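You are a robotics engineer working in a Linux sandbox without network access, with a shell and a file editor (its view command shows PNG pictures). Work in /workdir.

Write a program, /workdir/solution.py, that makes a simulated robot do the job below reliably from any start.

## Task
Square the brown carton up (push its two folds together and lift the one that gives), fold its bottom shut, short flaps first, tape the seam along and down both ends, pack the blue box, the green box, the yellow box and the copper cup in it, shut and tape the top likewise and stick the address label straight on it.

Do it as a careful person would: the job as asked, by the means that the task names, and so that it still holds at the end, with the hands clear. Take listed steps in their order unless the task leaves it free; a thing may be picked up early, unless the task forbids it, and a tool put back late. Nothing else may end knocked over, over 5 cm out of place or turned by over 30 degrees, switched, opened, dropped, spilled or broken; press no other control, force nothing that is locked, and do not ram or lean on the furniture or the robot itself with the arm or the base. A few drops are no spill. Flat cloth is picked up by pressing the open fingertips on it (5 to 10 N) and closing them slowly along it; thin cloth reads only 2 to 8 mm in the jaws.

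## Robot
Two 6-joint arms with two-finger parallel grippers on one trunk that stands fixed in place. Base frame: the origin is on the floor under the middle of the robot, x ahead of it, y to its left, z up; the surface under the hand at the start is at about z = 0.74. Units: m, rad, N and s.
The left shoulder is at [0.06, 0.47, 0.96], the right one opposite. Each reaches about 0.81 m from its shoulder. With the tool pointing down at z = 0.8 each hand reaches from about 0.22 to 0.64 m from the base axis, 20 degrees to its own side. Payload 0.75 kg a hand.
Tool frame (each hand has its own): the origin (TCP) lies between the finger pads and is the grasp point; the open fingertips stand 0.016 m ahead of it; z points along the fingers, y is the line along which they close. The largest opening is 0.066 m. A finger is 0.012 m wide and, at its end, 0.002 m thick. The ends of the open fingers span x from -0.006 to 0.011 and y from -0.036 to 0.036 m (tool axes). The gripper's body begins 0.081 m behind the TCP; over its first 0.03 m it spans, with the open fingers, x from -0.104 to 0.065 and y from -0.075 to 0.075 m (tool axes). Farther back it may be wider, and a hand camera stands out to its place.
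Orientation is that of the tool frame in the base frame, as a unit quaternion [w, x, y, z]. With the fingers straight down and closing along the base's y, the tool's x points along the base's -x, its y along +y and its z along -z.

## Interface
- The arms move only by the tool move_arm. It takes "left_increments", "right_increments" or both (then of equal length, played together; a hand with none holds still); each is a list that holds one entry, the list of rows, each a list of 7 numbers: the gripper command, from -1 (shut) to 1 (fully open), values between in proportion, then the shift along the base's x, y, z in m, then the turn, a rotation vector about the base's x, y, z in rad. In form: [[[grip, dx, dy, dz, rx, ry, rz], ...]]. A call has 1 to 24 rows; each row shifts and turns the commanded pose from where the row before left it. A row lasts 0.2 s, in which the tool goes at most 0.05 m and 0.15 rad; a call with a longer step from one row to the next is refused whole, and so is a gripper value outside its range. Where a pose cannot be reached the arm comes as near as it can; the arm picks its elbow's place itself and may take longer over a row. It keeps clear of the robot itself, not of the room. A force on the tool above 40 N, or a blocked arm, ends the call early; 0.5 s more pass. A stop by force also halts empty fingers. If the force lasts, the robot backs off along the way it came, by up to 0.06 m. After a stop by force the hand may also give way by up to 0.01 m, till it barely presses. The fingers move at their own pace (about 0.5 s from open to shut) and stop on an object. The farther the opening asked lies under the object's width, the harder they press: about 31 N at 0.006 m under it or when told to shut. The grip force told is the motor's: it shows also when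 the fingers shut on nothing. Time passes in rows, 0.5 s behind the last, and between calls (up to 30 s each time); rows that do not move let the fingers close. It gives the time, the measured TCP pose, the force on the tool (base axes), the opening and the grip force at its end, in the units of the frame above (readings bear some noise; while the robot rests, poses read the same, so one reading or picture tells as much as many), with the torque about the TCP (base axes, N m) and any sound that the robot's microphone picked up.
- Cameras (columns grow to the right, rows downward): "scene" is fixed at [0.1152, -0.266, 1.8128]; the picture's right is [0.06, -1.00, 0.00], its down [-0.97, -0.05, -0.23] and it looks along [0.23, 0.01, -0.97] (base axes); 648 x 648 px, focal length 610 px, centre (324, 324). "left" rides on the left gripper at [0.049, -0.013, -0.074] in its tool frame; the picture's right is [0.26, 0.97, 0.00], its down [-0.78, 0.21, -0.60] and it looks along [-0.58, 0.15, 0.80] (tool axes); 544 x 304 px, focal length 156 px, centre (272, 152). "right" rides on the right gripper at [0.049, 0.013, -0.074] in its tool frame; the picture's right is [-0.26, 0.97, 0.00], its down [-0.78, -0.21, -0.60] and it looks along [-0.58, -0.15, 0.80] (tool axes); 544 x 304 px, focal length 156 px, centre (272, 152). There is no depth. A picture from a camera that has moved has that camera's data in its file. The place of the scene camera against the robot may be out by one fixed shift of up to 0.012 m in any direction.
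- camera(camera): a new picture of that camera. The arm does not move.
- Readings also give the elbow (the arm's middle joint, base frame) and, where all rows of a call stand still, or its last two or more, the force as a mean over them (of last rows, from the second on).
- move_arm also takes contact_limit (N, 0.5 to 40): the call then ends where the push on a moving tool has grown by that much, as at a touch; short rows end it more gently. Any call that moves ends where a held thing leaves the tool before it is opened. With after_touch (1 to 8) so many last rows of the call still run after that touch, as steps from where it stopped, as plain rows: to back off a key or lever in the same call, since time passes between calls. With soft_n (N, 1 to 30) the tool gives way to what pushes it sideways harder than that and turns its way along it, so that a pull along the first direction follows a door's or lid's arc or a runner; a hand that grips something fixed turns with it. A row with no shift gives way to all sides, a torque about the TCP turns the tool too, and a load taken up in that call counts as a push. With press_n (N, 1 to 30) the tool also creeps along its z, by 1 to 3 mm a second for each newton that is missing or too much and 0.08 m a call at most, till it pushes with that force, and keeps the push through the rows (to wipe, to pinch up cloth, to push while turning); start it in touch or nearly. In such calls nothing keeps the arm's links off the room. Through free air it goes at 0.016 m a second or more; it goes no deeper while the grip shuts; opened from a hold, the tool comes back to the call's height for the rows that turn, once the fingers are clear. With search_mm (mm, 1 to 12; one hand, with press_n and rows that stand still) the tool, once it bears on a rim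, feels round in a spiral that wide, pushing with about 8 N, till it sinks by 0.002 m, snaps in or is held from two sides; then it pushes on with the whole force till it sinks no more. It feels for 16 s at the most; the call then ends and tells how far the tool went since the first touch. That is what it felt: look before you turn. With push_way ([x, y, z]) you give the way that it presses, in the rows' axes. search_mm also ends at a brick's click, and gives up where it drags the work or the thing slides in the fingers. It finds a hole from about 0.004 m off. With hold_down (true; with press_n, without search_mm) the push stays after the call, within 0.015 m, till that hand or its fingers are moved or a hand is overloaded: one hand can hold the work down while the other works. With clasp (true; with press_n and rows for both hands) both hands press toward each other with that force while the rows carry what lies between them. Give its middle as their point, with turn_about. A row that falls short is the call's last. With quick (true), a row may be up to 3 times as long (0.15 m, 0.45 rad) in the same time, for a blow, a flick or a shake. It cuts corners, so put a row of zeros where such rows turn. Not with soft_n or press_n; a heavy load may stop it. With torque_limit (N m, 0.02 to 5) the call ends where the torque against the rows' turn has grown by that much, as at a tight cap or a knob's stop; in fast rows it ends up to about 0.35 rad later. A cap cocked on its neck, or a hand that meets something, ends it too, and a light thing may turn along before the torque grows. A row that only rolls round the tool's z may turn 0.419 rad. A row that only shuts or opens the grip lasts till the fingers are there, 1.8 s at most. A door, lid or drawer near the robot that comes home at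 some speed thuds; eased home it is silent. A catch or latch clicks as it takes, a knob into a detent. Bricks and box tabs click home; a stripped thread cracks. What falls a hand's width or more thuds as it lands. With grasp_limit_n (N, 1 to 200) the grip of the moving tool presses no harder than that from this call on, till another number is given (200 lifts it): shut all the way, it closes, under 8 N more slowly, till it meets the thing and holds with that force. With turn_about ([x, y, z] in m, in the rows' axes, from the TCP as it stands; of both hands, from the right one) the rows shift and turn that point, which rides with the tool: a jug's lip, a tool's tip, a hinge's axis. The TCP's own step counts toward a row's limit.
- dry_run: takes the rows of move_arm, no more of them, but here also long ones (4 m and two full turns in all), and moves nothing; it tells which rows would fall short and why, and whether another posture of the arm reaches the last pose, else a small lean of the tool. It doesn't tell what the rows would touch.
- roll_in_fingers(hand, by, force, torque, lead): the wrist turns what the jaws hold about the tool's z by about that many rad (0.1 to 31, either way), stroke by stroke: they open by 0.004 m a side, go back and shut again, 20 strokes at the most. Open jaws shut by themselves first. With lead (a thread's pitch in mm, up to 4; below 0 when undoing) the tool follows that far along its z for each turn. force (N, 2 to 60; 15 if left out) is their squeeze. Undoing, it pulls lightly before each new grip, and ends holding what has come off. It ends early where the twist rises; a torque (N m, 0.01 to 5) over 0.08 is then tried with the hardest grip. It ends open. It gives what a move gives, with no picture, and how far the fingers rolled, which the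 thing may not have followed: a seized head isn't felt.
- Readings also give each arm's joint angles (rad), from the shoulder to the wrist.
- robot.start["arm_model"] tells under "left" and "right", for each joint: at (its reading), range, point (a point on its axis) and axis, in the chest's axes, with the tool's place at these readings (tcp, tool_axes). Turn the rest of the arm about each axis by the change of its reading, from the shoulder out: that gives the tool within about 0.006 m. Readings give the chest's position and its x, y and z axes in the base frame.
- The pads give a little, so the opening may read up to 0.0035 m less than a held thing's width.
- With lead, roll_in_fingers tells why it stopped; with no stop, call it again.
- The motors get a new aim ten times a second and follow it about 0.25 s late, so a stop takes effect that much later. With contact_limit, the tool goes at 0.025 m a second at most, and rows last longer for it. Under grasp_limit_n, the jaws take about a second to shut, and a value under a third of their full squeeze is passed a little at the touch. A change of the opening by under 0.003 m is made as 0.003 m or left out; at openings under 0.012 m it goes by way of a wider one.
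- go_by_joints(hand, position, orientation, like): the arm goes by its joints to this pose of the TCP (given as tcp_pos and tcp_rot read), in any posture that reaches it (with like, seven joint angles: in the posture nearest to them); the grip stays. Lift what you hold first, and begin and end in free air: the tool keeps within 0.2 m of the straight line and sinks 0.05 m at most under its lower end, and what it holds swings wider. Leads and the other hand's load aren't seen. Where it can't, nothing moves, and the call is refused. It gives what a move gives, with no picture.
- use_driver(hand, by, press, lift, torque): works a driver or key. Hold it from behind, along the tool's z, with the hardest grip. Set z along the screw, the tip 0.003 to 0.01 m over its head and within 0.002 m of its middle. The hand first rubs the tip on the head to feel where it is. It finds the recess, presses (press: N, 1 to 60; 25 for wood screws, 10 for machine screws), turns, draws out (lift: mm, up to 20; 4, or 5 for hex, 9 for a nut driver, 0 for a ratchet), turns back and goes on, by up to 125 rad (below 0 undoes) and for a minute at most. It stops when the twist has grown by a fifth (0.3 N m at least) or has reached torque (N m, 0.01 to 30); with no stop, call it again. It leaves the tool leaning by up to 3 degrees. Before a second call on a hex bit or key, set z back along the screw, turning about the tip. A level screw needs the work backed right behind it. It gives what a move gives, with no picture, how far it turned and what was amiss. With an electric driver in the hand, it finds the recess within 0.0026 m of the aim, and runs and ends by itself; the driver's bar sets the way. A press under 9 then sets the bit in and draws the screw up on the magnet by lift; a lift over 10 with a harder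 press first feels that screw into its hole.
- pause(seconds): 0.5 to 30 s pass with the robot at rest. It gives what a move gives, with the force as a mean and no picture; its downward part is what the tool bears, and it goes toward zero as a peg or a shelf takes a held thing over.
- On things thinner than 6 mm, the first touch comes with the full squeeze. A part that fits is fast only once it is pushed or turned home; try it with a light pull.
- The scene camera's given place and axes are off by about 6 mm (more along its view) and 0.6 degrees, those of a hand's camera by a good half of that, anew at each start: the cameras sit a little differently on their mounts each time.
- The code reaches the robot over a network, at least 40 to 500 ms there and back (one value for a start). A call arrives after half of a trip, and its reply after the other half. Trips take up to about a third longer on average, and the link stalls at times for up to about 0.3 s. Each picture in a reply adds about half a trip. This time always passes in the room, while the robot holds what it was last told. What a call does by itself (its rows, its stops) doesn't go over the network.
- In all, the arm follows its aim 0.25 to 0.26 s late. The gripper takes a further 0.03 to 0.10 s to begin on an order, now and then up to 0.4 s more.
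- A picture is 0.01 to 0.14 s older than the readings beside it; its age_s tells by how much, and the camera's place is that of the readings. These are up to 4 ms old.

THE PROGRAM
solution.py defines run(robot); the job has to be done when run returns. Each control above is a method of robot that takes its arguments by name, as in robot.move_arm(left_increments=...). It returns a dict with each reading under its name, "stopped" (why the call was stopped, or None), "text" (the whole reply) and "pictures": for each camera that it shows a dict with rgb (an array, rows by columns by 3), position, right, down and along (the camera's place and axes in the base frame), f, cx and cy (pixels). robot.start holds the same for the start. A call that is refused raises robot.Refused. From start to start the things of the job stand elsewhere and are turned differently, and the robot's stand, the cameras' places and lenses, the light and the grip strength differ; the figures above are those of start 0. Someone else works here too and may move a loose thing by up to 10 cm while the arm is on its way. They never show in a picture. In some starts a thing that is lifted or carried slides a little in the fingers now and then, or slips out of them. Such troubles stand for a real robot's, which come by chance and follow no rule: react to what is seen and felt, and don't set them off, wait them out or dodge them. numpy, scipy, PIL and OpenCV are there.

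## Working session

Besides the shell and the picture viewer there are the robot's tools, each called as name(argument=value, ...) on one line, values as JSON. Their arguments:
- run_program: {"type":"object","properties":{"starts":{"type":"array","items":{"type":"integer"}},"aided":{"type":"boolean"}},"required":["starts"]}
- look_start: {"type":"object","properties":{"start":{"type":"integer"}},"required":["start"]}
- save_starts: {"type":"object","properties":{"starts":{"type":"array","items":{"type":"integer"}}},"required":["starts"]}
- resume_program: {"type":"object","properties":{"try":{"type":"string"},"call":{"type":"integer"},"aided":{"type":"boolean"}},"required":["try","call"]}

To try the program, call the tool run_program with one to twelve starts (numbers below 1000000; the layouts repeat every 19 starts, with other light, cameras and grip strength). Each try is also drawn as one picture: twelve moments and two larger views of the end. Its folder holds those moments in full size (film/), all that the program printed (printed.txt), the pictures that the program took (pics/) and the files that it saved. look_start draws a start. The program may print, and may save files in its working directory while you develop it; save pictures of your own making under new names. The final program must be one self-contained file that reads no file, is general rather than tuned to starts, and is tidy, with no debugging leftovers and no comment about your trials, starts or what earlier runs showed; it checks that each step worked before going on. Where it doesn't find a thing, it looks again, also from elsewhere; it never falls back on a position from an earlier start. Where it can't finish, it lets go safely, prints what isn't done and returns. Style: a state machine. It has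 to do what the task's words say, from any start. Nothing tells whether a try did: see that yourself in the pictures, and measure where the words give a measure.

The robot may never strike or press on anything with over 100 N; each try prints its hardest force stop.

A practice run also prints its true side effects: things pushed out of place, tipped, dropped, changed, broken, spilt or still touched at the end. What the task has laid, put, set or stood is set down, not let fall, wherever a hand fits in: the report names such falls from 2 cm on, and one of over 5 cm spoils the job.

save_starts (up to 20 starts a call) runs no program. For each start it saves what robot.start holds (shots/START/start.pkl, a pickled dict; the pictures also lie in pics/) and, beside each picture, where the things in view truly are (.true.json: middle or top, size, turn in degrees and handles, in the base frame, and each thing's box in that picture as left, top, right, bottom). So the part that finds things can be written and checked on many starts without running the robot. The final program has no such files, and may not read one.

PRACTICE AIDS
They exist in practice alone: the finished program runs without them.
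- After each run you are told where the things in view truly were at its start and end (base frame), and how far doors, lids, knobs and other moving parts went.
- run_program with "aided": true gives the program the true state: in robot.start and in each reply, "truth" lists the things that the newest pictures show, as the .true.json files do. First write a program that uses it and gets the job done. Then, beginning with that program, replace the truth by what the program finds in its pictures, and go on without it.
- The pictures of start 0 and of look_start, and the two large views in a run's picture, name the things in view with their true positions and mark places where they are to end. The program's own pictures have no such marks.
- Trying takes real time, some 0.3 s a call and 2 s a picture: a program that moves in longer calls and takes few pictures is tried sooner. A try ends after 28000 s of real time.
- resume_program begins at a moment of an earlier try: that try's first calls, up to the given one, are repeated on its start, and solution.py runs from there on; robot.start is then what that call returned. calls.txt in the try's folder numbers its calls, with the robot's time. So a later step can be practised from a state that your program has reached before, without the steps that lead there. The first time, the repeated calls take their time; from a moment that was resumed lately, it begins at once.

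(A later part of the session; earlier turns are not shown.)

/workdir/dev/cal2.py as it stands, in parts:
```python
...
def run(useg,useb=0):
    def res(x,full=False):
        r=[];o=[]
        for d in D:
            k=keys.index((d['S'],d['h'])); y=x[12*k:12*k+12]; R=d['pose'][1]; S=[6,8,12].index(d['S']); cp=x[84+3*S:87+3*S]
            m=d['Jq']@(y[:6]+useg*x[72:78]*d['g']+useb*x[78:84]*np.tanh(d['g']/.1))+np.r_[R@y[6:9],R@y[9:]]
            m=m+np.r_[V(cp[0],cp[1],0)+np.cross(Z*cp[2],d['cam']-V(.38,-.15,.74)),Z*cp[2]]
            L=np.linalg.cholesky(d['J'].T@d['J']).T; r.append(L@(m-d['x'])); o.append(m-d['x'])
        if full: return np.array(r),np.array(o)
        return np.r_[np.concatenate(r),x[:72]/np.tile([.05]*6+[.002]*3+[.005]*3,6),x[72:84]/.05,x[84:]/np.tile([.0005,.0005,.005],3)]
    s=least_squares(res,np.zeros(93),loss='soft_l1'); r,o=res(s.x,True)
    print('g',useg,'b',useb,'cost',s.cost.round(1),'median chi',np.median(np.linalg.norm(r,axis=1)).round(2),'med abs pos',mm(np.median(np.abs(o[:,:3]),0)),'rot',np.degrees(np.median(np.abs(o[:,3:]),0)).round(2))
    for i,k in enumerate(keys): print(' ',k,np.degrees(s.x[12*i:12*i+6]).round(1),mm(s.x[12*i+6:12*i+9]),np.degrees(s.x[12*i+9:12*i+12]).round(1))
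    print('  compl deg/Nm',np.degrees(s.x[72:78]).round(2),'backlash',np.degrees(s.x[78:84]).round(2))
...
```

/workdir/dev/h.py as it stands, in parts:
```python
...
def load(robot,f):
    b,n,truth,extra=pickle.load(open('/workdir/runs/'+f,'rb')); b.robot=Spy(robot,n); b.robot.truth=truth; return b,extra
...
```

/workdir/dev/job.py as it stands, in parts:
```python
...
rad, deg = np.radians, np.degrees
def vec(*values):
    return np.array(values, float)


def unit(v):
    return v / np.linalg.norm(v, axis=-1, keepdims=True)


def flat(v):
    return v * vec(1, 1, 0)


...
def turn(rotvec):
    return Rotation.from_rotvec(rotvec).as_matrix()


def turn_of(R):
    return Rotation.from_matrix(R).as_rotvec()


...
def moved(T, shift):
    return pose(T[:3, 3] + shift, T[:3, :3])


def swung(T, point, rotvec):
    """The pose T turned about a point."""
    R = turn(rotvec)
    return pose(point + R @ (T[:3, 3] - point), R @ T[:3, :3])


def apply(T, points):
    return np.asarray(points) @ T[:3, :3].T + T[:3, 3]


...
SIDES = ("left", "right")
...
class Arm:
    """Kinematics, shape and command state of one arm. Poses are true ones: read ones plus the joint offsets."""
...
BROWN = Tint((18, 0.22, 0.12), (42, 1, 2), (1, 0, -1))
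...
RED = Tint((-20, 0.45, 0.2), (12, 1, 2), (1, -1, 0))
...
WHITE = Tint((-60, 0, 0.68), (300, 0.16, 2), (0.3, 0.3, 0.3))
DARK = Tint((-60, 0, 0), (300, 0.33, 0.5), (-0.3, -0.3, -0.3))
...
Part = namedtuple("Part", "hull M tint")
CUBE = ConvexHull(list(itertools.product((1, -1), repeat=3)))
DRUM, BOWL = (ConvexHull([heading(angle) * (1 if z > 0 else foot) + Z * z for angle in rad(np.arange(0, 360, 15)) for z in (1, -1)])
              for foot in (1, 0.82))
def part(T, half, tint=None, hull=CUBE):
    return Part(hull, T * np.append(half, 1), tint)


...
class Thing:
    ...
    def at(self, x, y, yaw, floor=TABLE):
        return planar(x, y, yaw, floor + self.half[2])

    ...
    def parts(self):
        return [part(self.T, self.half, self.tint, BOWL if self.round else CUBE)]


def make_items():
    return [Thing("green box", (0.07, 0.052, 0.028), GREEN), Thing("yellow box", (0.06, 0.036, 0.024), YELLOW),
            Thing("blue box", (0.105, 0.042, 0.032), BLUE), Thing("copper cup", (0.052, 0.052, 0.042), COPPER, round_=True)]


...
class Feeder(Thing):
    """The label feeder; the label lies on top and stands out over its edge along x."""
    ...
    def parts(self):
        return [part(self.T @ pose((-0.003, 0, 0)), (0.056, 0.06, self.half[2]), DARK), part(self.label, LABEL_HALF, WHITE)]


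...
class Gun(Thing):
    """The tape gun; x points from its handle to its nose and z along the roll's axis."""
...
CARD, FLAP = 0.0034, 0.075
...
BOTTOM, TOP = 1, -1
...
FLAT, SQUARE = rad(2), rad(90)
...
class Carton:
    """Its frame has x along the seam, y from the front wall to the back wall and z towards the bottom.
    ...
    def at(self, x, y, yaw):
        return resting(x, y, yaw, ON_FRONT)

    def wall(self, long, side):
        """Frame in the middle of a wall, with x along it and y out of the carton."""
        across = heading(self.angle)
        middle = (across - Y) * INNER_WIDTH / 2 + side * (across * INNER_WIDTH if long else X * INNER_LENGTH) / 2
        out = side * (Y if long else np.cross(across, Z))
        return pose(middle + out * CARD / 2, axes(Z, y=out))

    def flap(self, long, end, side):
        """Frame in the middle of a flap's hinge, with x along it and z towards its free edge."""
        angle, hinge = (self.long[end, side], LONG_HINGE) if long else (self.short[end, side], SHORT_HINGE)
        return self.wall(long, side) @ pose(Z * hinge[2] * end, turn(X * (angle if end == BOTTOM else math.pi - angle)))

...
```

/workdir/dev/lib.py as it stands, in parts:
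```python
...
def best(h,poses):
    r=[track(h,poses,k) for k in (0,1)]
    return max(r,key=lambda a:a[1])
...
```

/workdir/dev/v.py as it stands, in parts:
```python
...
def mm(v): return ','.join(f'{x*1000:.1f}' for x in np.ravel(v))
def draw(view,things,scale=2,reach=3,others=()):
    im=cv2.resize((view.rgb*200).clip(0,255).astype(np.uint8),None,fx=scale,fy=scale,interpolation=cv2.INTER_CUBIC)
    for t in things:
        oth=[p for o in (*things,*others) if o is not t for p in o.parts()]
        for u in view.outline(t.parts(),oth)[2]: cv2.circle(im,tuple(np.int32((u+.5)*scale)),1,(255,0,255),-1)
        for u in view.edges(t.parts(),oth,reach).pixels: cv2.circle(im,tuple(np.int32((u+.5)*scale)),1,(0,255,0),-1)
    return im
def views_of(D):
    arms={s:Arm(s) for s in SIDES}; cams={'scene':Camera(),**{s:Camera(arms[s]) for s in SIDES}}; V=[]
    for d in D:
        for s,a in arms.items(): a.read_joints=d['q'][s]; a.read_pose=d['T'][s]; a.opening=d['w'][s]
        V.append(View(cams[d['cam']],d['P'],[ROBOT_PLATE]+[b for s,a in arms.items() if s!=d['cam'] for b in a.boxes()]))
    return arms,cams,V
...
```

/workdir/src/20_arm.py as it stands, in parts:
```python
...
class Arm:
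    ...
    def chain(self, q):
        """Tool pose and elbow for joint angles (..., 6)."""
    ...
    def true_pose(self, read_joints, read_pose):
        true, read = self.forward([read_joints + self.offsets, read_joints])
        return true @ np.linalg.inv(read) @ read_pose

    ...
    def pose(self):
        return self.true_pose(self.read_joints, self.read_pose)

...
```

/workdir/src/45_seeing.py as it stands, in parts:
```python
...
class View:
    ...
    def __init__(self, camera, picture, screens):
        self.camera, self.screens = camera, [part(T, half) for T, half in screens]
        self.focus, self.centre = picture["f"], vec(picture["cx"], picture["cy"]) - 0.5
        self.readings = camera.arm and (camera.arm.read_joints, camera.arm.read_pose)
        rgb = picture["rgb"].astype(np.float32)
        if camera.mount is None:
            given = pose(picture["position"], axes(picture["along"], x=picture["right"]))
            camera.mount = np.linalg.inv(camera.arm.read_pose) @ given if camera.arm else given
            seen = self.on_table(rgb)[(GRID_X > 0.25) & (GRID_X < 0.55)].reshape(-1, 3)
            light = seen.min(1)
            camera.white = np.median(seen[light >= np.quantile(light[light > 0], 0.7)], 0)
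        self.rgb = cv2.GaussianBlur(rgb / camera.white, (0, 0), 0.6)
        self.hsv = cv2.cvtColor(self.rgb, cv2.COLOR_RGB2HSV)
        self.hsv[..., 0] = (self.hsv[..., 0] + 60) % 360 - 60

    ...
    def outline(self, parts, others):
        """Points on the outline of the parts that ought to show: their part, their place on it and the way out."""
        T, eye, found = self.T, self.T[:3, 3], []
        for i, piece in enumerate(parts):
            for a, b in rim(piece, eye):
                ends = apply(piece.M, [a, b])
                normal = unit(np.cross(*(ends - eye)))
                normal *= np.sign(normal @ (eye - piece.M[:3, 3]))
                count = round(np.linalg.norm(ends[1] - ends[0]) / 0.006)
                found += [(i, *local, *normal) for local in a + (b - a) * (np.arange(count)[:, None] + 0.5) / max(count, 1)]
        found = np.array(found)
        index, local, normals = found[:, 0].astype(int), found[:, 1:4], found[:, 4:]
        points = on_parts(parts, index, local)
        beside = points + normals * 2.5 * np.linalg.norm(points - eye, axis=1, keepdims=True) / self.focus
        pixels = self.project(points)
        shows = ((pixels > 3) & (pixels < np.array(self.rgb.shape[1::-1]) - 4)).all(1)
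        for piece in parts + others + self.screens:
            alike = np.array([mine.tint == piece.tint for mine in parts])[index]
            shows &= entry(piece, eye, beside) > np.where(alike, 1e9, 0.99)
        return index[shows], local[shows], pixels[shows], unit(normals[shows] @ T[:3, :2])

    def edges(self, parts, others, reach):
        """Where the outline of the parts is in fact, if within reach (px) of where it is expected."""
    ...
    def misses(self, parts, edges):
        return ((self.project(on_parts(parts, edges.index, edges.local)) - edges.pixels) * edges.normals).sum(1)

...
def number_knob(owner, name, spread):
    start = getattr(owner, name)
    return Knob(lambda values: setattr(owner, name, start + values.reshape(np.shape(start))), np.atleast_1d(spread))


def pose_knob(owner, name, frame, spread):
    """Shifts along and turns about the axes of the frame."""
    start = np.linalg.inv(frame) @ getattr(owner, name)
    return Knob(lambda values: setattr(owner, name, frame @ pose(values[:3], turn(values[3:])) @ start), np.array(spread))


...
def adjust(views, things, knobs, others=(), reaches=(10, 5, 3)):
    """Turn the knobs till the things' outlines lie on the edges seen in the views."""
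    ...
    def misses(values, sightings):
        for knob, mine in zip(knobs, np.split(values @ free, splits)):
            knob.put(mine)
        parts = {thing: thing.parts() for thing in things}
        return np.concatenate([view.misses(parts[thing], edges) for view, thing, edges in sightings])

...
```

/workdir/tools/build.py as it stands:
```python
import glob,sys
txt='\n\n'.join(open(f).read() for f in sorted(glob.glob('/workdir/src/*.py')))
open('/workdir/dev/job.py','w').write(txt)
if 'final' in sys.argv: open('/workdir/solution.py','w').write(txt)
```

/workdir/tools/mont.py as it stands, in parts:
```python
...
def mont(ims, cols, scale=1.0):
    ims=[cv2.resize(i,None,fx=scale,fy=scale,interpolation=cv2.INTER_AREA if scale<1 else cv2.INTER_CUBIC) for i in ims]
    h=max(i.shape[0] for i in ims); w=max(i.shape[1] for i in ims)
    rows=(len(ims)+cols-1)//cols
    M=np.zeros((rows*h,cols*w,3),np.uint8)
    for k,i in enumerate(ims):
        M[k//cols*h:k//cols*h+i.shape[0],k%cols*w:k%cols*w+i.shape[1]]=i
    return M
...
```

View /workdir/view/a.png

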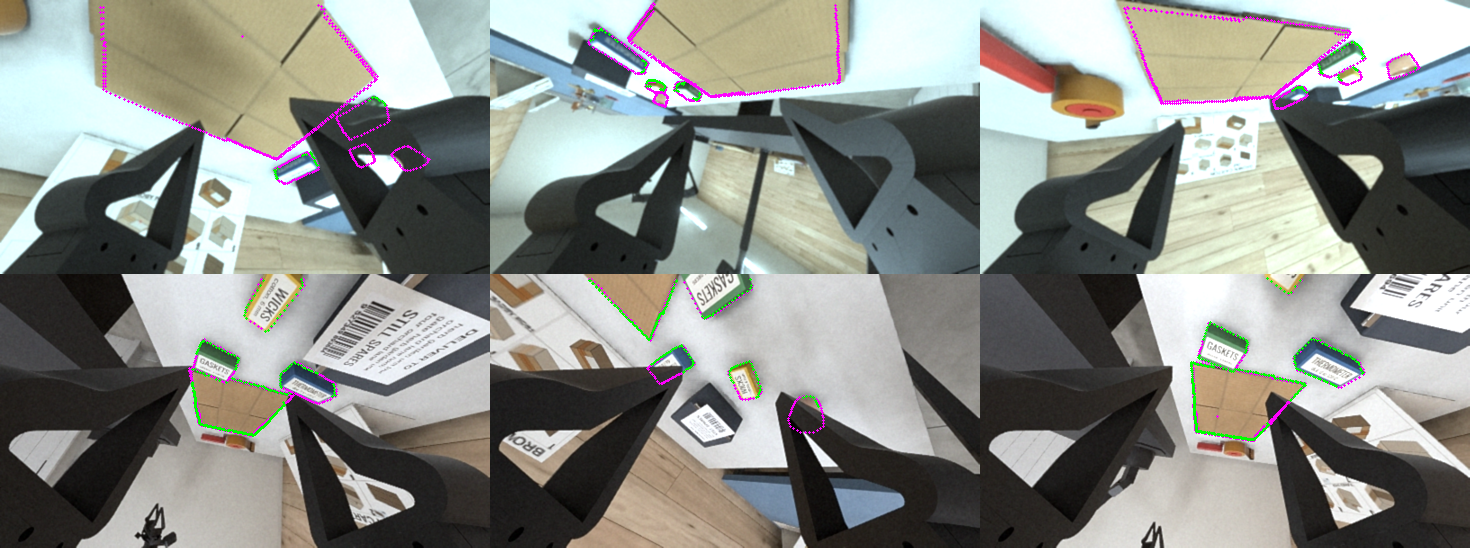

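```bash
cd /workdir; sed -i 's/np.quantile(light\[light > 0\], 0.7)/np.quantile(light[light > 0], 0.85)/' src/45_seeing.py; python3 tools/build.py; cat >> dev/v.py <<'E'
def true_things(Tt):
    c=Tt['brown carton']; P={n:vec(*t['centre']) for n,t in Tt.items() if 'centre' in t}
    y0=rad(c['yaw']); C=Carton(angle=FLAT); C.T=C.at(*c['centre'][:2],y0)
    nm={'brown carton':C.wall(True,-1),'brown carton back wall':C.wall(True,1),'brown carton left wall':C.wall(False,-1),'brown carton right wall':C.wall(False,1)}
    for w,l,s in(('front',1,-1),('back',1,1),('left',0,-1),('right',0,1)):
        for e,en in((BOTTOM,'bottom'),(TOP,'top')): nm[f'brown carton {w} {en} flap']=C.flap(bool(l),e,s)@pose(Z*FLAP/2)
    A=np.array([(C.T@T)[:3,3] for n,T in nm.items() if n in P]); B=np.array([P[n] for n in nm if n in P])
    a,b=A-A.mean(0),B-B.mean(0); th=math.atan2(np.cross(a,b)[:,2].sum(),(a*b)[:,:2].sum())
    C.T=moved(swung(C.T,A.mean(0),Z*th),flat(B.mean(0)-A.mean(0))); C.res=apply(np.linalg.inv(C.T),B)-np.array([T[:3,3] for n,T in nm.items() if n in P])
    items=make_items()
    for i in items: i.T=i.at(*Tt[i.name]['centre'][:2],rad(Tt[i.name]['yaw']))
    F=Feeder(); t=Tt['label feeder']; F.T=F.at(*t['centre'][:2],rad(t['yaw']-90))
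    G=Gun(); t=Tt['red tape gun']; G.T=G.at(*t['centre'][:2],rad(t['yaw']))
    return C,items,F,G
E
cat > /tmp/t4.py <<'E'
import sys; sys.path.insert(0,'/workdir/dev'); from v import *
OFF=rad([1,1,1,3,3,4]); out=[]
for S in (9,21,30):
    d=pickle.load(open(f'/workdir/runs/079_start{S}/data.pkl','rb')); arms,cams,V=views_of(d['D'])
    C,items,F,G=true_things(d['truth']); things=[C,*items]; print(S,'carton model res',mm(np.abs(C.res).max(0)))
    for s in SIDES:
        mine=[w for w in V if w.camera.name==s][:12]; a=arms[s]; c=cams[s]
        adjust(mine,things,[number_knob(a,'offsets',OFF)],[F],(30,20,10,5)); print('  ',s,deg(a.offsets))
        for w in mine:
            keep=c.mount; adjust([w],things,[pose_knob(c,'mount',c.mount,[.01]*3+[.05]*3)],[F],(10,5,3,3))
            sg=[(t,w.edges(t.parts(),[p for o in things+[F] if o is not t for p in o.parts()],3)) for t in things]
            f=lambda:np.concatenate([w.misses(t.parts(),e) for t,e in sg]); r=f(); T=w.T; k=pose_knob(c,'mount',c.mount,[1]*6); J=[]
            for i in range(6): k.put(np.eye(6)[i]*1e-5); J.append((f()-r)/1e-5)
            J=np.array(J).T; g=np.abs(r)<1.5; c.mount=keep
            out.append(dict(S=S,s=s,T=T,H=J[g].T@J[g],q=w.readings[0],read=w.readings[1],mount=keep,rms=np.sqrt((r[g]**2).mean()),bias=[np.median(w.misses(t.parts(),e)) for t,e in sg if len(e.index)],n=g.sum(),rgb=w.rgb,w=d['D'][V.index(w)]['w'][s]))
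print('rms',np.mean([o['rms'] for o in out]),'sd mm',np.median([np.sqrt(np.diag(np.linalg.inv(o['H'])))*.5*1000 for o in out],0))
pickle.dump(out,open('/tmp/poses.pkl','wb'))
E
python3 /tmp/t4.py; cat > /tmp/t5.py <<'E'
import sys; sys.path.insert(0,'/workdir/dev'); from v import *
from scipy.optimize import least_squares
D=pickle.load(open('/tmp/poses.pkl','rb')); keys=sorted({(d['S'],d['s']) for d in D}); A={s:Arm(s) for s in SIDES}
def grav(a,q):
    def U(q):
        T,e=a.chain(q); w=T[:3,3]-.2*T[:3,2]; return 9.8*(.8*(e[2]+.96)/2+.7*(e[2]+w[2])/2+.9*(w+.07*T[:3,2]-.012*T[:3,0])[2])
    return np.array([-(U(q+np.eye(6)[i]*1e-5)-U(q))/1e-5 for i in range(6)])
for i,d in enumerate(D):
    d['g']=grav(A[d['s']],d['q']); d['L']=np.linalg.cholesky(np.linalg.inv(np.linalg.inv(d['H'])*.25+np.diag([.0005]*3+[.002]*3)**2)).T
    d['dq']=np.sign(d['q']-D[i-1]['q']) if i%12 else np.zeros(6)
def run(ug=0,ub=0,ud=0,us=0,ul=0):
    n=12*len(keys)
    def res(x,full=False):
        r=[];o=[]
        for d in D:
            k=keys.index((d['S'],d['s'])); y=x[12*k:12*k+12]; a=A[d['s']]; z=x[n:]
            a.offsets=y[:6]+ug*z[:6]*d['g']+ub*z[6:12]*np.tanh(d['g']/.03)+ud*z[12:18]*d['dq']+us*z[18+6*k:24+6*k]*(d['q']-(0,0,1.8,0,1,0))
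            T=a.true_pose(d['q'],d['read'])@d['mount']@pose(y[6:9],turn(y[9:])); E=np.linalg.inv(d['T'])@T; e=np.r_[E[:3,3],turn_of(E[:3,:3])]
            r.append(d['L']@e); o.append(np.r_[(T@np.linalg.inv(d['mount']))[:3,3]-(d['T']@np.linalg.inv(d['mount']))[:3,3],e[3:]])
        if full: return np.array(r),np.array(o)
        return np.r_[np.concatenate(r),x[:n]/np.tile([.05]*6+[.003]*3+[.006]*3,len(keys)),x[n:]/.03]
    s=least_squares(res,np.zeros(n+18+us*36),loss='soft_l1',max_nfev=15); r,o=res(s.x,True)
    print('g',ug,'b',ub,'d',ud,'s',us,'cost',s.cost.round(1),'med abs pos',mm(np.median(np.abs(o[:,:3]),0)),'rot',deg(np.median(np.abs(o[:,3:]),0)))
    if ug+ub+ud+us in(0,2):
        for i,k in enumerate(keys): print(' ',k,deg(s.x[12*i:12*i+6]).round(1),mm(s.x[12*i+6:12*i+9]),deg(s.x[12*i+9:12*i+12]).round(1))
    print('  ',deg(s.x[n:n+18]).reshape(3,6).round(2).tolist(), (s.x[n+18:]*100).reshape(-1,6).round(1).tolist())
print('g range',np.abs([d['g'] for d in D]).max(0))
run();run(1);run(0,1);run(0,0,1);run(1,1);run(1,1,1,1)
E
python3 /tmp/t5.py
```

```text
9 carton model res 0.4,0.7,0.6
   left [-0.52 -0.9   0.74  2.19 -0.45  0.99]
   right [ 0.85 -0.43  0.56 -1.09 -1.29 -2.54]
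21 carton model res 0.1,0.7,0.0
   left [ 1.22  0.68 -0.32 -2.4  -1.63  5.16]
   right [ 0.   -0.45  0.7   0.32 -0.36 -1.17]
30 carton model res 0.6,0.7,0.3
   left [-0.35  0.32 -0.07  1.28  0.98 -2.22]
   right [-3.43 -2.29  1.89 10.7  -1.87 -2.2 ]
rms 0.6387267806741703 sd mm [0.53 0.46 0.25 1.39 1.31 1.08]
g range [0.   8.87 3.74 0.49 0.55 0.08]Traceback (most recent call last):
  File "/tmp/t5.py", line 28, in <module>
    run();run(1);run(0,1);run(0,0,1);run(1,1);run(1,1,1,1)
    ~~~^^
  File "/tmp/t5.py", line 22, in run
    s=least_squares(res,np.zeros(n+18+us*36),loss='soft_l1',max_nfev=15); r,o=res(s.x,True)
    return func(*args, **kwargs)
    vector_fun = VectorFunction(
        fun_wrapped,
    ...<6 lines>...
        workers=workers
    )
    self._update_fun()
    ~~~~~~~~~~~~~~~~^^
    self.f = self.fun_wrapped(xp_copy(self.x))
             ~~~~~~~~~~~~~~~~^^^^^^^^^^^^^^^^^
    return np.atleast_1d(self.fun(x))
                         ~~~~~~~~^^^
    return self.f(x, *self.args, **self.kwargs)
           ~~~~~~^^^^^^^^^^^^^^^^^^^^^^^^^^^^^^
  File "/tmp/t5.py", line 17, in res
    a.offsets=y[:6]+ug*z[:6]*d['g']+ub*z[6:12]*np.tanh(d['g']/.03)+ud*z[12:18]*d['dq']+us*z[18+6*k:24+6*k]*(d['q']-(0,0,1.8,0,1,0))
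                                                                                       ~~~~~~~~~~~~~~~~~~~^^~~~~~~~~~~~~~~~~~~~~~~~
ValueError: operands could not be broadcast together with shapes (0,) (6,) 
```

```bash
cd /workdir; sed -i 's/+us\*z\[18+6\*k:24+6\*k\]\*(d\[.q.\]-(0,0,1.8,0,1,0))/+(z[18+6*k:24+6*k]*(d["q"]-(0,0,1.8,0,1,0)) if us else 0)/' /tmp/t5.py; python3 /tmp/t5.py
```

```text
g range [0.   8.87 3.74 0.49 0.55 0.08]
g 0 b 0 d 0 s 0 cost 1629.7 med abs pos 1.4,1.2,1.1 rot [0.29 0.32 0.24]
  (9, 'left') [-0.8 -0.5  0.5  2.3 -0.4  0.6] -0.5,2.2,-0.9 [ 0.1  0.  -0.6]
  (9, 'right') [ 0.8 -0.   0.4 -1.1 -1.2 -1.2] 1.4,2.0,-0.0 [-0.   0.4 -1. ]
  (21, 'left') [ 0.8 -0.1 -0.3 -0.8 -1.1  1.9] -2.0,-0.4,3.3 [ 0.4  0.7 -1.7]
  (21, 'right') [-0.1  0.1  0.   0.3  0.1 -0.6] -0.0,0.3,-4.0 [ 0.1  0.6 -0.2]
  (30, 'left') [-0.4 -0.1  0.1  1.   0.3 -1.4] 4.7,-3.0,-6.8 [ 0.5 -1.   0.9]
  (30, 'right') [-0.9 -0.4  0.   4.4 -0.3  1. ] -2.4,0.9,-5.1 [ 0.1 -0.4  0.9]
   [[0.0, 0.0, 0.0, 0.0, 0.0, 0.0], [0.0, 0.0, 0.0, 0.0, 0.0, 0.0], [0.0, 0.0, 0.0, 0.0, 0.0, 0.0]] []
g 1 b 0 d 0 s 0 cost 1865.6 med abs pos 1.7,1.6,1.6 rot [0.39 0.34 0.25]
   [[-0.0, -0.04, 0.09, 0.43, 0.17, 0.02], [0.0, 0.0, 0.0, 0.0, 0.0, 0.0], [0.0, 0.0, 0.0, 0.0, 0.0, 0.0]] []
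g 0 b 1 d 0 s 0 cost 1582.7 med abs pos 1.2,1.2,0.9 rot [0.34 0.33 0.21]
   [[0.0, -0.0, -0.0, 0.0, -0.0, -0.0], [-0.0, -0.26, 0.21, 0.2, 0.15, -0.02], [0.0, 0.0, 0.0, 0.0, 0.0, 0.0]] []
g 0 b 0 d 1 s 0 cost 1773.9 med abs pos 1.7,1.3,1.3 rot [0.35 0.33 0.27]
   [[-0.0, -0.0, -0.0, 0.0, 0.0, 0.0], [0.0, -0.0, -0.0, 0.0, 0.0, 0.0], [0.04, 0.02, -0.03, -0.0, -0.12, 0.03]] []
g 1 b 1 d 0 s 0 cost 607.1 med abs pos 1.1,1.1,0.7 rot [0.21 0.18 0.19]
  (9, 'left') [-0.9 -0.5  0.3  2.6 -0.7  0.4] -0.9,2.4,0.2 [ 0.  -0.2 -0.6]
  (9, 'right') [ 0.8  0.1  0.  -1.2 -1.3 -1.2] 1.1,1.6,0.2 [-0.2  0.3 -0.9]
  (21, 'left') [ 1.4  0.1 -0.1 -2.5 -1.9  2.9] -2.2,0.5,4.7 [ 0.7  1.7 -1.9]
  (21, 'right') [-0.2  0.4 -0.4  0.3 -0.1 -0.7] -0.1,0.8,-3.9 [-0.   0.6 -0.2]
  (30, 'left') [-0.7  0.3 -0.5  1.6  0.4 -1.8] 4.1,-2.8,-5.6 [ 0.2 -1.   1.1]
  (30, 'right') [-2.8 -0.7  0.7  9.9 -1.6 -0.7] -2.1,-0.3,-4.8 [-0.3  0.7 -0.5]
   [[0.0, -0.0, 0.17, 0.43, 0.51, 0.02], [0.0, -0.3, -0.02, -0.0, -0.01, 0.11], [0.0, 0.0, 0.0, 0.0, 0.0, 0.0]] []
g 1 b 1 d 1 s 1 cost 681.5 med abs pos 1.0,1.0,0.8 rot [0.17 0.24 0.19]
   [[0.0, 0.02, 0.2, 0.67, 0.24, -0.01], [0.0, -0.64, -0.15, 0.06, 0.01, -0.0], [0.06, 0.0, 0.0, 0.05, -0.01, 0.04]] [[0.0, -0.7, -0.3, 0.3, 0.4, 0.3], [0.3, 0.1, 0.1, -0.0, -0.0, -0.0], [1.0, -0.2, 0.2, 0.2, -0.1, 0.4], [-0.0, -0.1, 0.5, 0.6, 0.2, -0.3], [-0.4, 0.2, 0.2, -0.1, -0.2, -0.1], [-1.5, 1.2, -1.5, -2.6, -0.1, -0.4]]
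```

```bash
cd /workdir; python3 - <<'E'
s=open('/tmp/t5.py').read()
s=s.replace("s=least_squares(res,np.zeros(n+18+us*36),loss='soft_l1',max_nfev=15);","s=gn(res,np.zeros(n+18+us*36));")
s=s.replace("def run(","""class O: pass
def gn(f,x):
    for it in range(3):
        r=f(x); J=np.column_stack([(f(x+e*1e-6)-r)/1e-6 for e in np.eye(len(x))]); dx=x*0; m=6*len(D)
        for k in range(12):
            w=np.ones(len(r)); w[:m]=np.repeat(1/(1+((r+J@dx)[:m].reshape(-1,6)**2).sum(1)/(20 if k>3 else 1e4)),6); dx=-np.linalg.solve(J.T*w@J,J.T*w@r)
        x=x+dx
    o=O(); o.x=x; o.cost=np.median((f(x)[:m].reshape(-1,6)**2).sum(1)); return o
def run(""")
s=s.replace("in(0,2)","in(2,)")
open('/tmp/t5.py','w').write(s)
E
python3 /tmp/t5.py
```

```text
g range [0.   8.87 3.74 0.49 0.55 0.08]
g 0 b 0 d 0 s 0 cost 14.2 med abs pos 0.8,1.1,0.8 rot [0.15 0.2  0.15]
   [[0.0, 0.0, 0.0, 0.0, 0.0, 0.0], [0.0, 0.0, 0.0, 0.0, 0.0, 0.0], [0.0, 0.0, 0.0, 0.0, 0.0, 0.0]] []
g 1 b 0 d 0 s 0 cost 14.4 med abs pos 0.9,1.0,0.7 rot [0.15 0.19 0.16]
   [[0.0, 0.0, 0.13, 0.47, 0.32, 0.42], [0.0, 0.0, 0.0, 0.0, 0.0, 0.0], [0.0, 0.0, 0.0, 0.0, 0.0, 0.0]] []
g 0 b 1 d 0 s 0 cost 14.3 med abs pos 0.9,1.1,0.8 rot [0.16 0.19 0.16]
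   [[0.0, 0.0, 0.0, 0.0, 0.0, 0.0], [0.0, -0.33, 0.42, 0.06, 0.04, 0.04], [0.0, 0.0, 0.0, 0.0, 0.0, 0.0]] []
g 0 b 0 d 1 s 0 cost 14.7 med abs pos 1.0,1.1,0.7 rot [0.15 0.19 0.15]
   [[0.0, 0.0, 0.0, 0.0, 0.0, 0.0], [0.0, 0.0, 0.0, 0.0, 0.0, 0.0], [0.03, 0.0, -0.01, -0.0, -0.06, 0.05]] []
g 1 b 1 d 0 s 0 cost 14.1 med abs pos 0.9,1.0,0.7 rot [0.15 0.2  0.16]
  (9, 'left') [-0.9 -0.5  0.2  2.5 -0.6  0.8] -0.6,2.0,0.2 [ 0.1 -0.4 -0.3]
  (9, 'right') [ 0.8  0.2 -0.1 -1.2 -1.3 -2.1] 2.2,1.5,0.5 [-0.2 -0.2 -0.2]
  (21, 'left') [ 1.3  0.2 -0.4 -2.3 -1.8  5.1] -0.2,0.8,4.2 [0.6 0.2 0.1]
  (21, 'right') [-0.2  0.4 -0.5  0.4 -0.  -1.2] 0.7,0.7,-3.9 [0.  0.3 0.2]
  (30, 'left') [-0.6  0.3 -0.6  1.5  0.4 -3.2] 2.9,-3.3,-5.4 [ 0.4 -0.1 -0.1]
  (30, 'right') [-3.1 -1.6  1.6 10.4 -2.6 -1.9] -1.5,1.3,-3.5 [-0.4  0.1  0.1]
   [[0.0, 0.0, 0.14, 0.65, 0.5, 0.21], [0.0, -0.36, 0.14, -0.06, -0.06, 0.01], [0.0, 0.0, 0.0, 0.0, 0.0, 0.0]] []
g 1 b 1 d 1 s 1 cost 10.2 med abs pos 0.9,0.9,0.6 rot [0.14 0.18 0.15]
   [[0.0, 0.09, 0.05, 0.66, -0.1, -0.06], [0.0, -0.71, 0.4, -0.06, -0.03, 0.05], [0.02, 0.0, 0.01, 0.03, -0.02, 0.03]] [[0.1, -2.0, -1.0, 0.1, -0.6, 0.2], [-0.4, -1.7, -1.2, -0.1, -1.1, 0.0], [0.6, -1.4, -0.5, 0.3, -0.4, 0.3], [-0.0, -0.8, 0.3, 0.4, 0.1, -0.2], [0.2, 0.1, 0.6, -0.1, 0.2, -0.0], [1.4, 0.5, 0.1, -1.5, -0.3, -0.0]]
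```

```bash
cd /workdir; cat >> /tmp/t5.py <<'E'
E
python3 - <<'E'
s=open('/tmp/t5.py').read()
s=s[:s.index("print('g range'")].replace("    print('g',ug","    global XX; XX=s.x\n    print('g',ug")+'''
run()
ims=[]; obs=[]
for k,key in enumerate(keys):
    mine=[d for d in D if (d['S'],d['s'])==key]; y=XX[12*k:12*k+12]; M=mine[0]['mount']@pose(y[6:9],turn(y[9:]))
    for grp in (mine[:6],mine[6:]):
        im=np.max([d['rgb'].min(2) for d in grp],0); w=grp[0]['w']; big=cv2.resize(im,None,fx=6,fy=6,interpolation=cv2.INTER_CUBIC)
        pic=np.dstack([(big*200).clip(0,255).astype(np.uint8)]*3)
        for MM,col in((mine[0]['mount'],(255,0,0)),(M,(0,255,0))):
            for sg in(1,-1):
                for x in(-.006,.011):
                    for t in (0,.002):
                        p=apply(np.linalg.inv(MM),vec(x,sg*(w/2+t),.016)); u=vec(271.5,151.5)+156.1*p[:2]/p[2]; cv2.circle(pic,tuple(np.int32((u+.5)*6)),3,col,-1)
        ims.append(pic[95*6:165*6,205*6:340*6])
    print(key,mm(y[6:9]),deg(y[9:]),mine[0]['w'],mine[-1]['w'])
Image.fromarray(mont(ims,4,.48)).save('/workdir/view/a.png')
'''
open('/tmp/t6.py','w').write(s)
E
python3 /tmp/t6.py
```

```text
g 0 b 0 d 0 s 0 cost 14.2 med abs pos 0.8,1.1,0.8 rot [0.15 0.2  0.15]
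   [[0.0, 0.0, 0.0, 0.0, 0.0, 0.0], [0.0, 0.0, 0.0, 0.0, 0.0, 0.0], [0.0, 0.0, 0.0, 0.0, 0.0, 0.0]] []
(9, 'left') -0.4,2.0,-0.1 [ 0.19 -0.37 -0.28] 0.066 0.0399
(9, 'right') 1.8,1.4,0.4 [-0.05 -0.22 -0.23] 0.066 0.0399
(21, 'left') -0.0,0.7,4.0 [0.7  0.21 0.07] 0.0659 0.04
(21, 'right') 0.7,0.6,-4.0 [0.11 0.31 0.18] 0.0659 0.04
(30, 'left') 2.9,-3.3,-5.5 [ 0.4  -0.11 -0.06] 0.066 0.04
(30, 'right') -1.6,1.4,-3.8 [-0.37  0.08  0.05] 0.066 0.04
```

View /workdir/view/a.png

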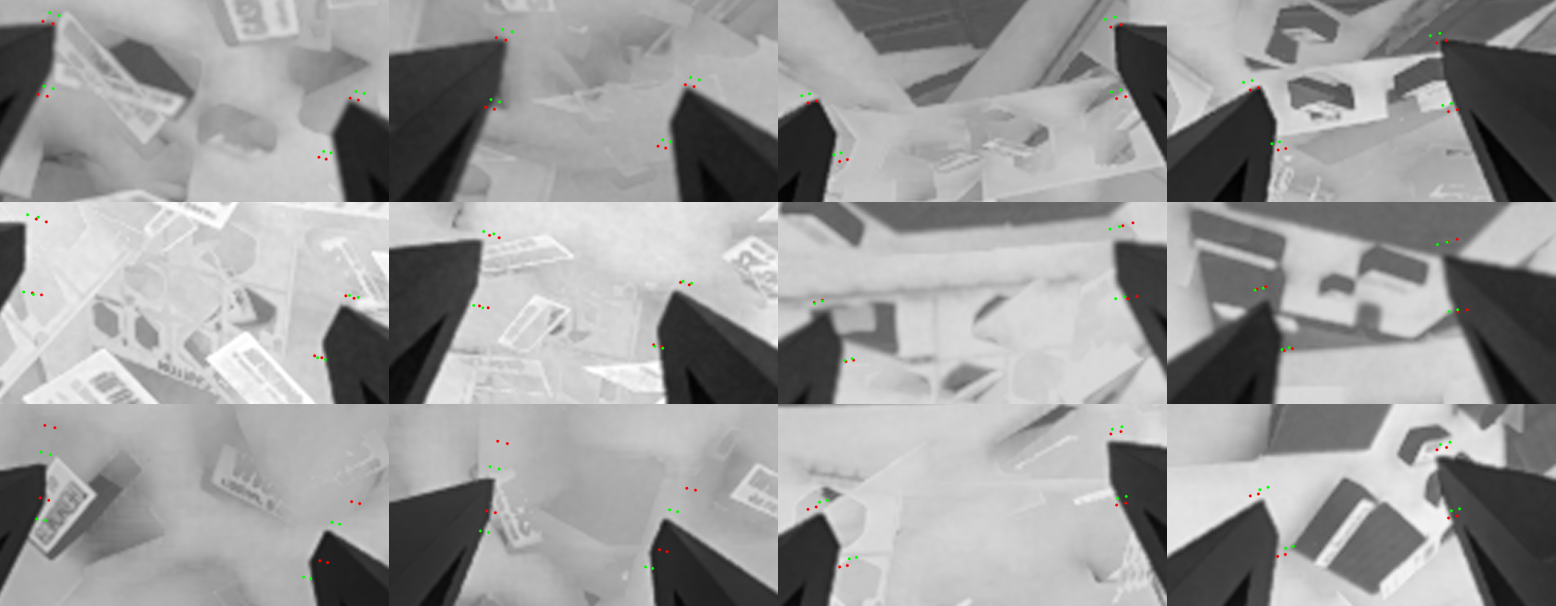

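```bash
cd /workdir; python3 - <<'E'
p='/workdir/src/45_seeing.py'; s=open(p).read()
s=s.replace('''                ends = apply(piece.M, [a, b])
                normal = unit(np.cross(*(ends - eye)))
                normal *= np.sign(normal @ (eye - piece.M[:3, 3]))
                count = round(np.linalg.norm(ends[1] - ends[0]) / 0.006)
''','''                rays = unit(apply(piece.M, [a, b]) - eye)
                normal = unit(np.cross(*rays))
                normal *= np.sign(normal @ (eye - apply(piece.M, piece.hull.points.mean(0))))
                count = math.ceil(np.linalg.norm(rays[1] - rays[0]) * self.focus / 4 - 0.25)
''')
open(p,'w').write(s)
E
python3 tools/build.py; python3 - <<'E'
import json,glob
print({(t['foot_top_z'][0]) for f in glob.glob('/workdir/shots/*/pics/000_scene.true.json') for t in (lambda j:j if isinstance(j,list) else j['things'])(json.load(open(f))) if t['name'].endswith('box')})
E
cat > /tmp/t7.py <<'E'
import sys; sys.path.insert(0,'/workdir/dev'); from v import *
OFF=rad([1.5,1,1,4,2,3]); W=[]
for S in (9,21,30):
    d=pickle.load(open(f'/workdir/runs/079_start{S}/data.pkl','rb')); arms,cams,V=views_of(d['D'])
    for w,e in zip(V,d['D']): w.width=e['w'].get(e['cam'])
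    C,items,F,G=true_things(d['truth']); things=[C,*items]
    for c in cams.values():
        mine=[w for w in V if w.camera is c][:12]
        adjust(mine,things,([number_knob(c.arm,'offsets',OFF)] if c.arm else [])+[pose_knob(c,'mount',c.mount,[.003 if c.arm else .01]*3+[.008]*3)],[F],(30,20,10,5,3,3))
    W.append((V,C,items,F,G))
pickle.dump(W,open('/tmp/W.pkl','wb'))
E
python3 /tmp/t7.py; cat > /tmp/t8.py <<'E'
import sys; sys.path.insert(0,'/workdir/dev'); from v import *
W=pickle.load(open('/tmp/W.pkl','rb'))
class M:
    def __init__(s,f,p): s.f,s.p=f,p
    def parts(s): return s.f(s.p.x)
class P: pass
def fitdims(name,x0,sp,jobs,reaches=(6,4,3,3)):
    """jobs: list of (view, fn(x)->parts, others)"""
    x=np.array(x0,float)
    for reach in reaches:
        E=[(v,f,v.edges(f(x),o,reach)) for v,f,o in jobs]; r=lambda x:np.concatenate([v.misses(f(x),e) for v,f,e in E])
        r0=r(x); Jm=np.column_stack([(r(x+e*1e-5)-r0)/1e-5 for e in np.eye(len(x))]); dx=x*0
        for k in range(8):
            w=1/(1+((r0+Jm@dx)/(reach/4))**2); dx=-np.linalg.solve(Jm.T*w@Jm+np.eye(len(x))/sp**2,Jm.T*w@r0+(x-x0)/sp**2)
        x+=dx
    print(name,mm(x),'n',len(r0),'of',sum(e.expected for v,f,e in E),'med',np.median(np.abs(r(x))).round(2)); return x
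class H:
    def __init__(s,base,pts): s.__dict__.update(ConvexHull(pts).__dict__) if 0 else None
def wedge(T,w,x):
    # frustum as a projective image is not affine: use two boxes' hull points via index
    out=[]
    for sg in(1,-1):
        pts=np.array([(xx,sg*(w/2+yy),z) for z,xs,ys in((.016,(x[0],x[1]),(x[2],x[3])),(-.012,(x[4],x[5]),(x[2],x[6]))) for xx in xs for yy in ys]); out.append(pts)
    return out
# fingers: plain least squares on hull points
x=vec(-.003,.009,0,.002,-.01,.017,.012); x0=x.copy()
for reach in(6,4,3,3):
    S=[]
    for V,*_ in W:
        for v in V[1:]:
            T=v.camera.arm.true_pose(*v.readings); pts=wedge(T,v.width,x); parts=[Part(ConvexHull(p),T,DARK) for p in pts]; v.screens=[]
            e=v.edges(parts,[],reach); keep=e.local[:,2]>-.011
            t=(0.016-e.local[:,2])/.028; 
            for i,l,px,n in zip(e.index[keep],e.local[keep],e.pixels[keep],e.normals[keep]):
                p=pts[i]; best=min(((np.linalg.norm(np.cross(l-p[a],unit(p[b]-p[a]))),a,b) for a in range(8) for b in range(a))); a,b=best[1:]
                S.append((v,T,i,a,b,np.linalg.norm(l-p[a])/np.linalg.norm(p[b]-p[a]),px,n,np.linalg.inv(v.T)@T))
    def r(x):
        c={}; o=[]
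        for v,T,i,a,b,t,px,n,A in S:
            if v.width not in c: c[v.width]=wedge(T,v.width,x)
            p=c[v.width][i]; q=apply(A,p[a]+(p[b]-p[a])*t); o.append((v.centre+v.focus*q[:2]/q[2]-px)@n)
        return np.array(o)
    r0=r(x); Jm=np.column_stack([(r(x+e*1e-5)-r0)/1e-5 for e in np.eye(7)]); dx=x*0
    for k in range(8): w=1/(1+((r0+Jm@dx)/(reach/4))**2); dx=-np.linalg.solve(Jm.T*w@Jm+np.eye(7)/.0005**2,Jm.T*w@r0+(x-x0)/.0005**2)
    x+=dx
print('finger',mm(x),len(S),np.median(np.abs(r(x))))
near=lambda v,T:np.linalg.norm(v.T[:3,3]-T[:3,3])<.36 or not v.readings
fitdims('handle',vec(-.088,-.0163,0,.065,.012,.017),.005,[(v,lambda x,G=G:[part(G.T@pose(x[:3]),x[3:],RED)],G.parts()[1:]) for V,C,I,F,G in W for v in V if near(v,G.T)])
fitdims('roll',vec(.038,.0075,0,.055,.024),.005,[(v,lambda x,G=G:[part(G.T@pose(x[:3]),x[[3,3,4]],BROWN,DRUM)],G.parts()[:1]) for V,C,I,F,G in W for v in V if near(v,G.T)])
fitdims('feeder',vec(-.003,0,0,.056,.06,.0375),.005,[(v,lambda x,F=F:[part(F.T@pose(x[:3]),x[3:],DARK)],F.parts()[1:]) for V,C,I,F,G in W for v in V if near(v,F.T)])
fitdims('label',vec(.026,0,.0375,.057,.038),.005,[(v,lambda x,F=F:[part(F.T@pose(x[:3]),vec(*x[3:],.0002),WHITE)],[]) for V,C,I,F,G in W for v in V if near(v,F.T)])
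for k in range(4):
    fitdims(W[0][2][k].name,np.r_[W[0][2][k].half,0],.003,[(v,lambda x,i=I[k]:[part(i.T@pose(Z*x[3]),x[:3],i.tint,BOWL if i.round else CUBE)],[]) for V,C,I,F,G in W for v in V if near(v,I[k].T)])
V,C,I,F,G=W[2]; V2,C2,I2,F2,G2=W[1]
Image.fromarray(mont([draw(V[13],[G],1.4),draw(V[14],[G],1.4),draw(V2[15],[F2,*I2],1.4),draw(V2[17],[F2,*I2],1.4)],2)).save('/workdir/view/a.png')
E
python3 /tmp/t8.py
```

```text
{0.74}
finger -2.6,7.5,0.6,2.4,-7.8,13.5,13.5 3086 0.45529437470734546
handle -88.3,-15.7,0.8,64.2,9.6,14.2 n 182 of 198 med 0.3
roll 36.4,10.6,0.5,53.1,24.6 n 253 of 284 med 0.36
feeder -4.3,-0.4,-1.0,53.6,59.0,36.7 n 694 of 833 med 0.26
label 26.2,0.1,37.9,57.4,38.3 n 537 of 681 med 0.35
green box 34.7,25.4,13.5,0.0 n 885 of 1063 med 0.37
yellow box 29.4,17.4,11.8,0.3 n 713 of 861 med 0.35
blue box 52.0,20.4,15.1,0.6 n 782 of 1012 med 0.4
copper cup 25.6,25.1,19.6,1.3 n 605 of 642 med 0.58
```

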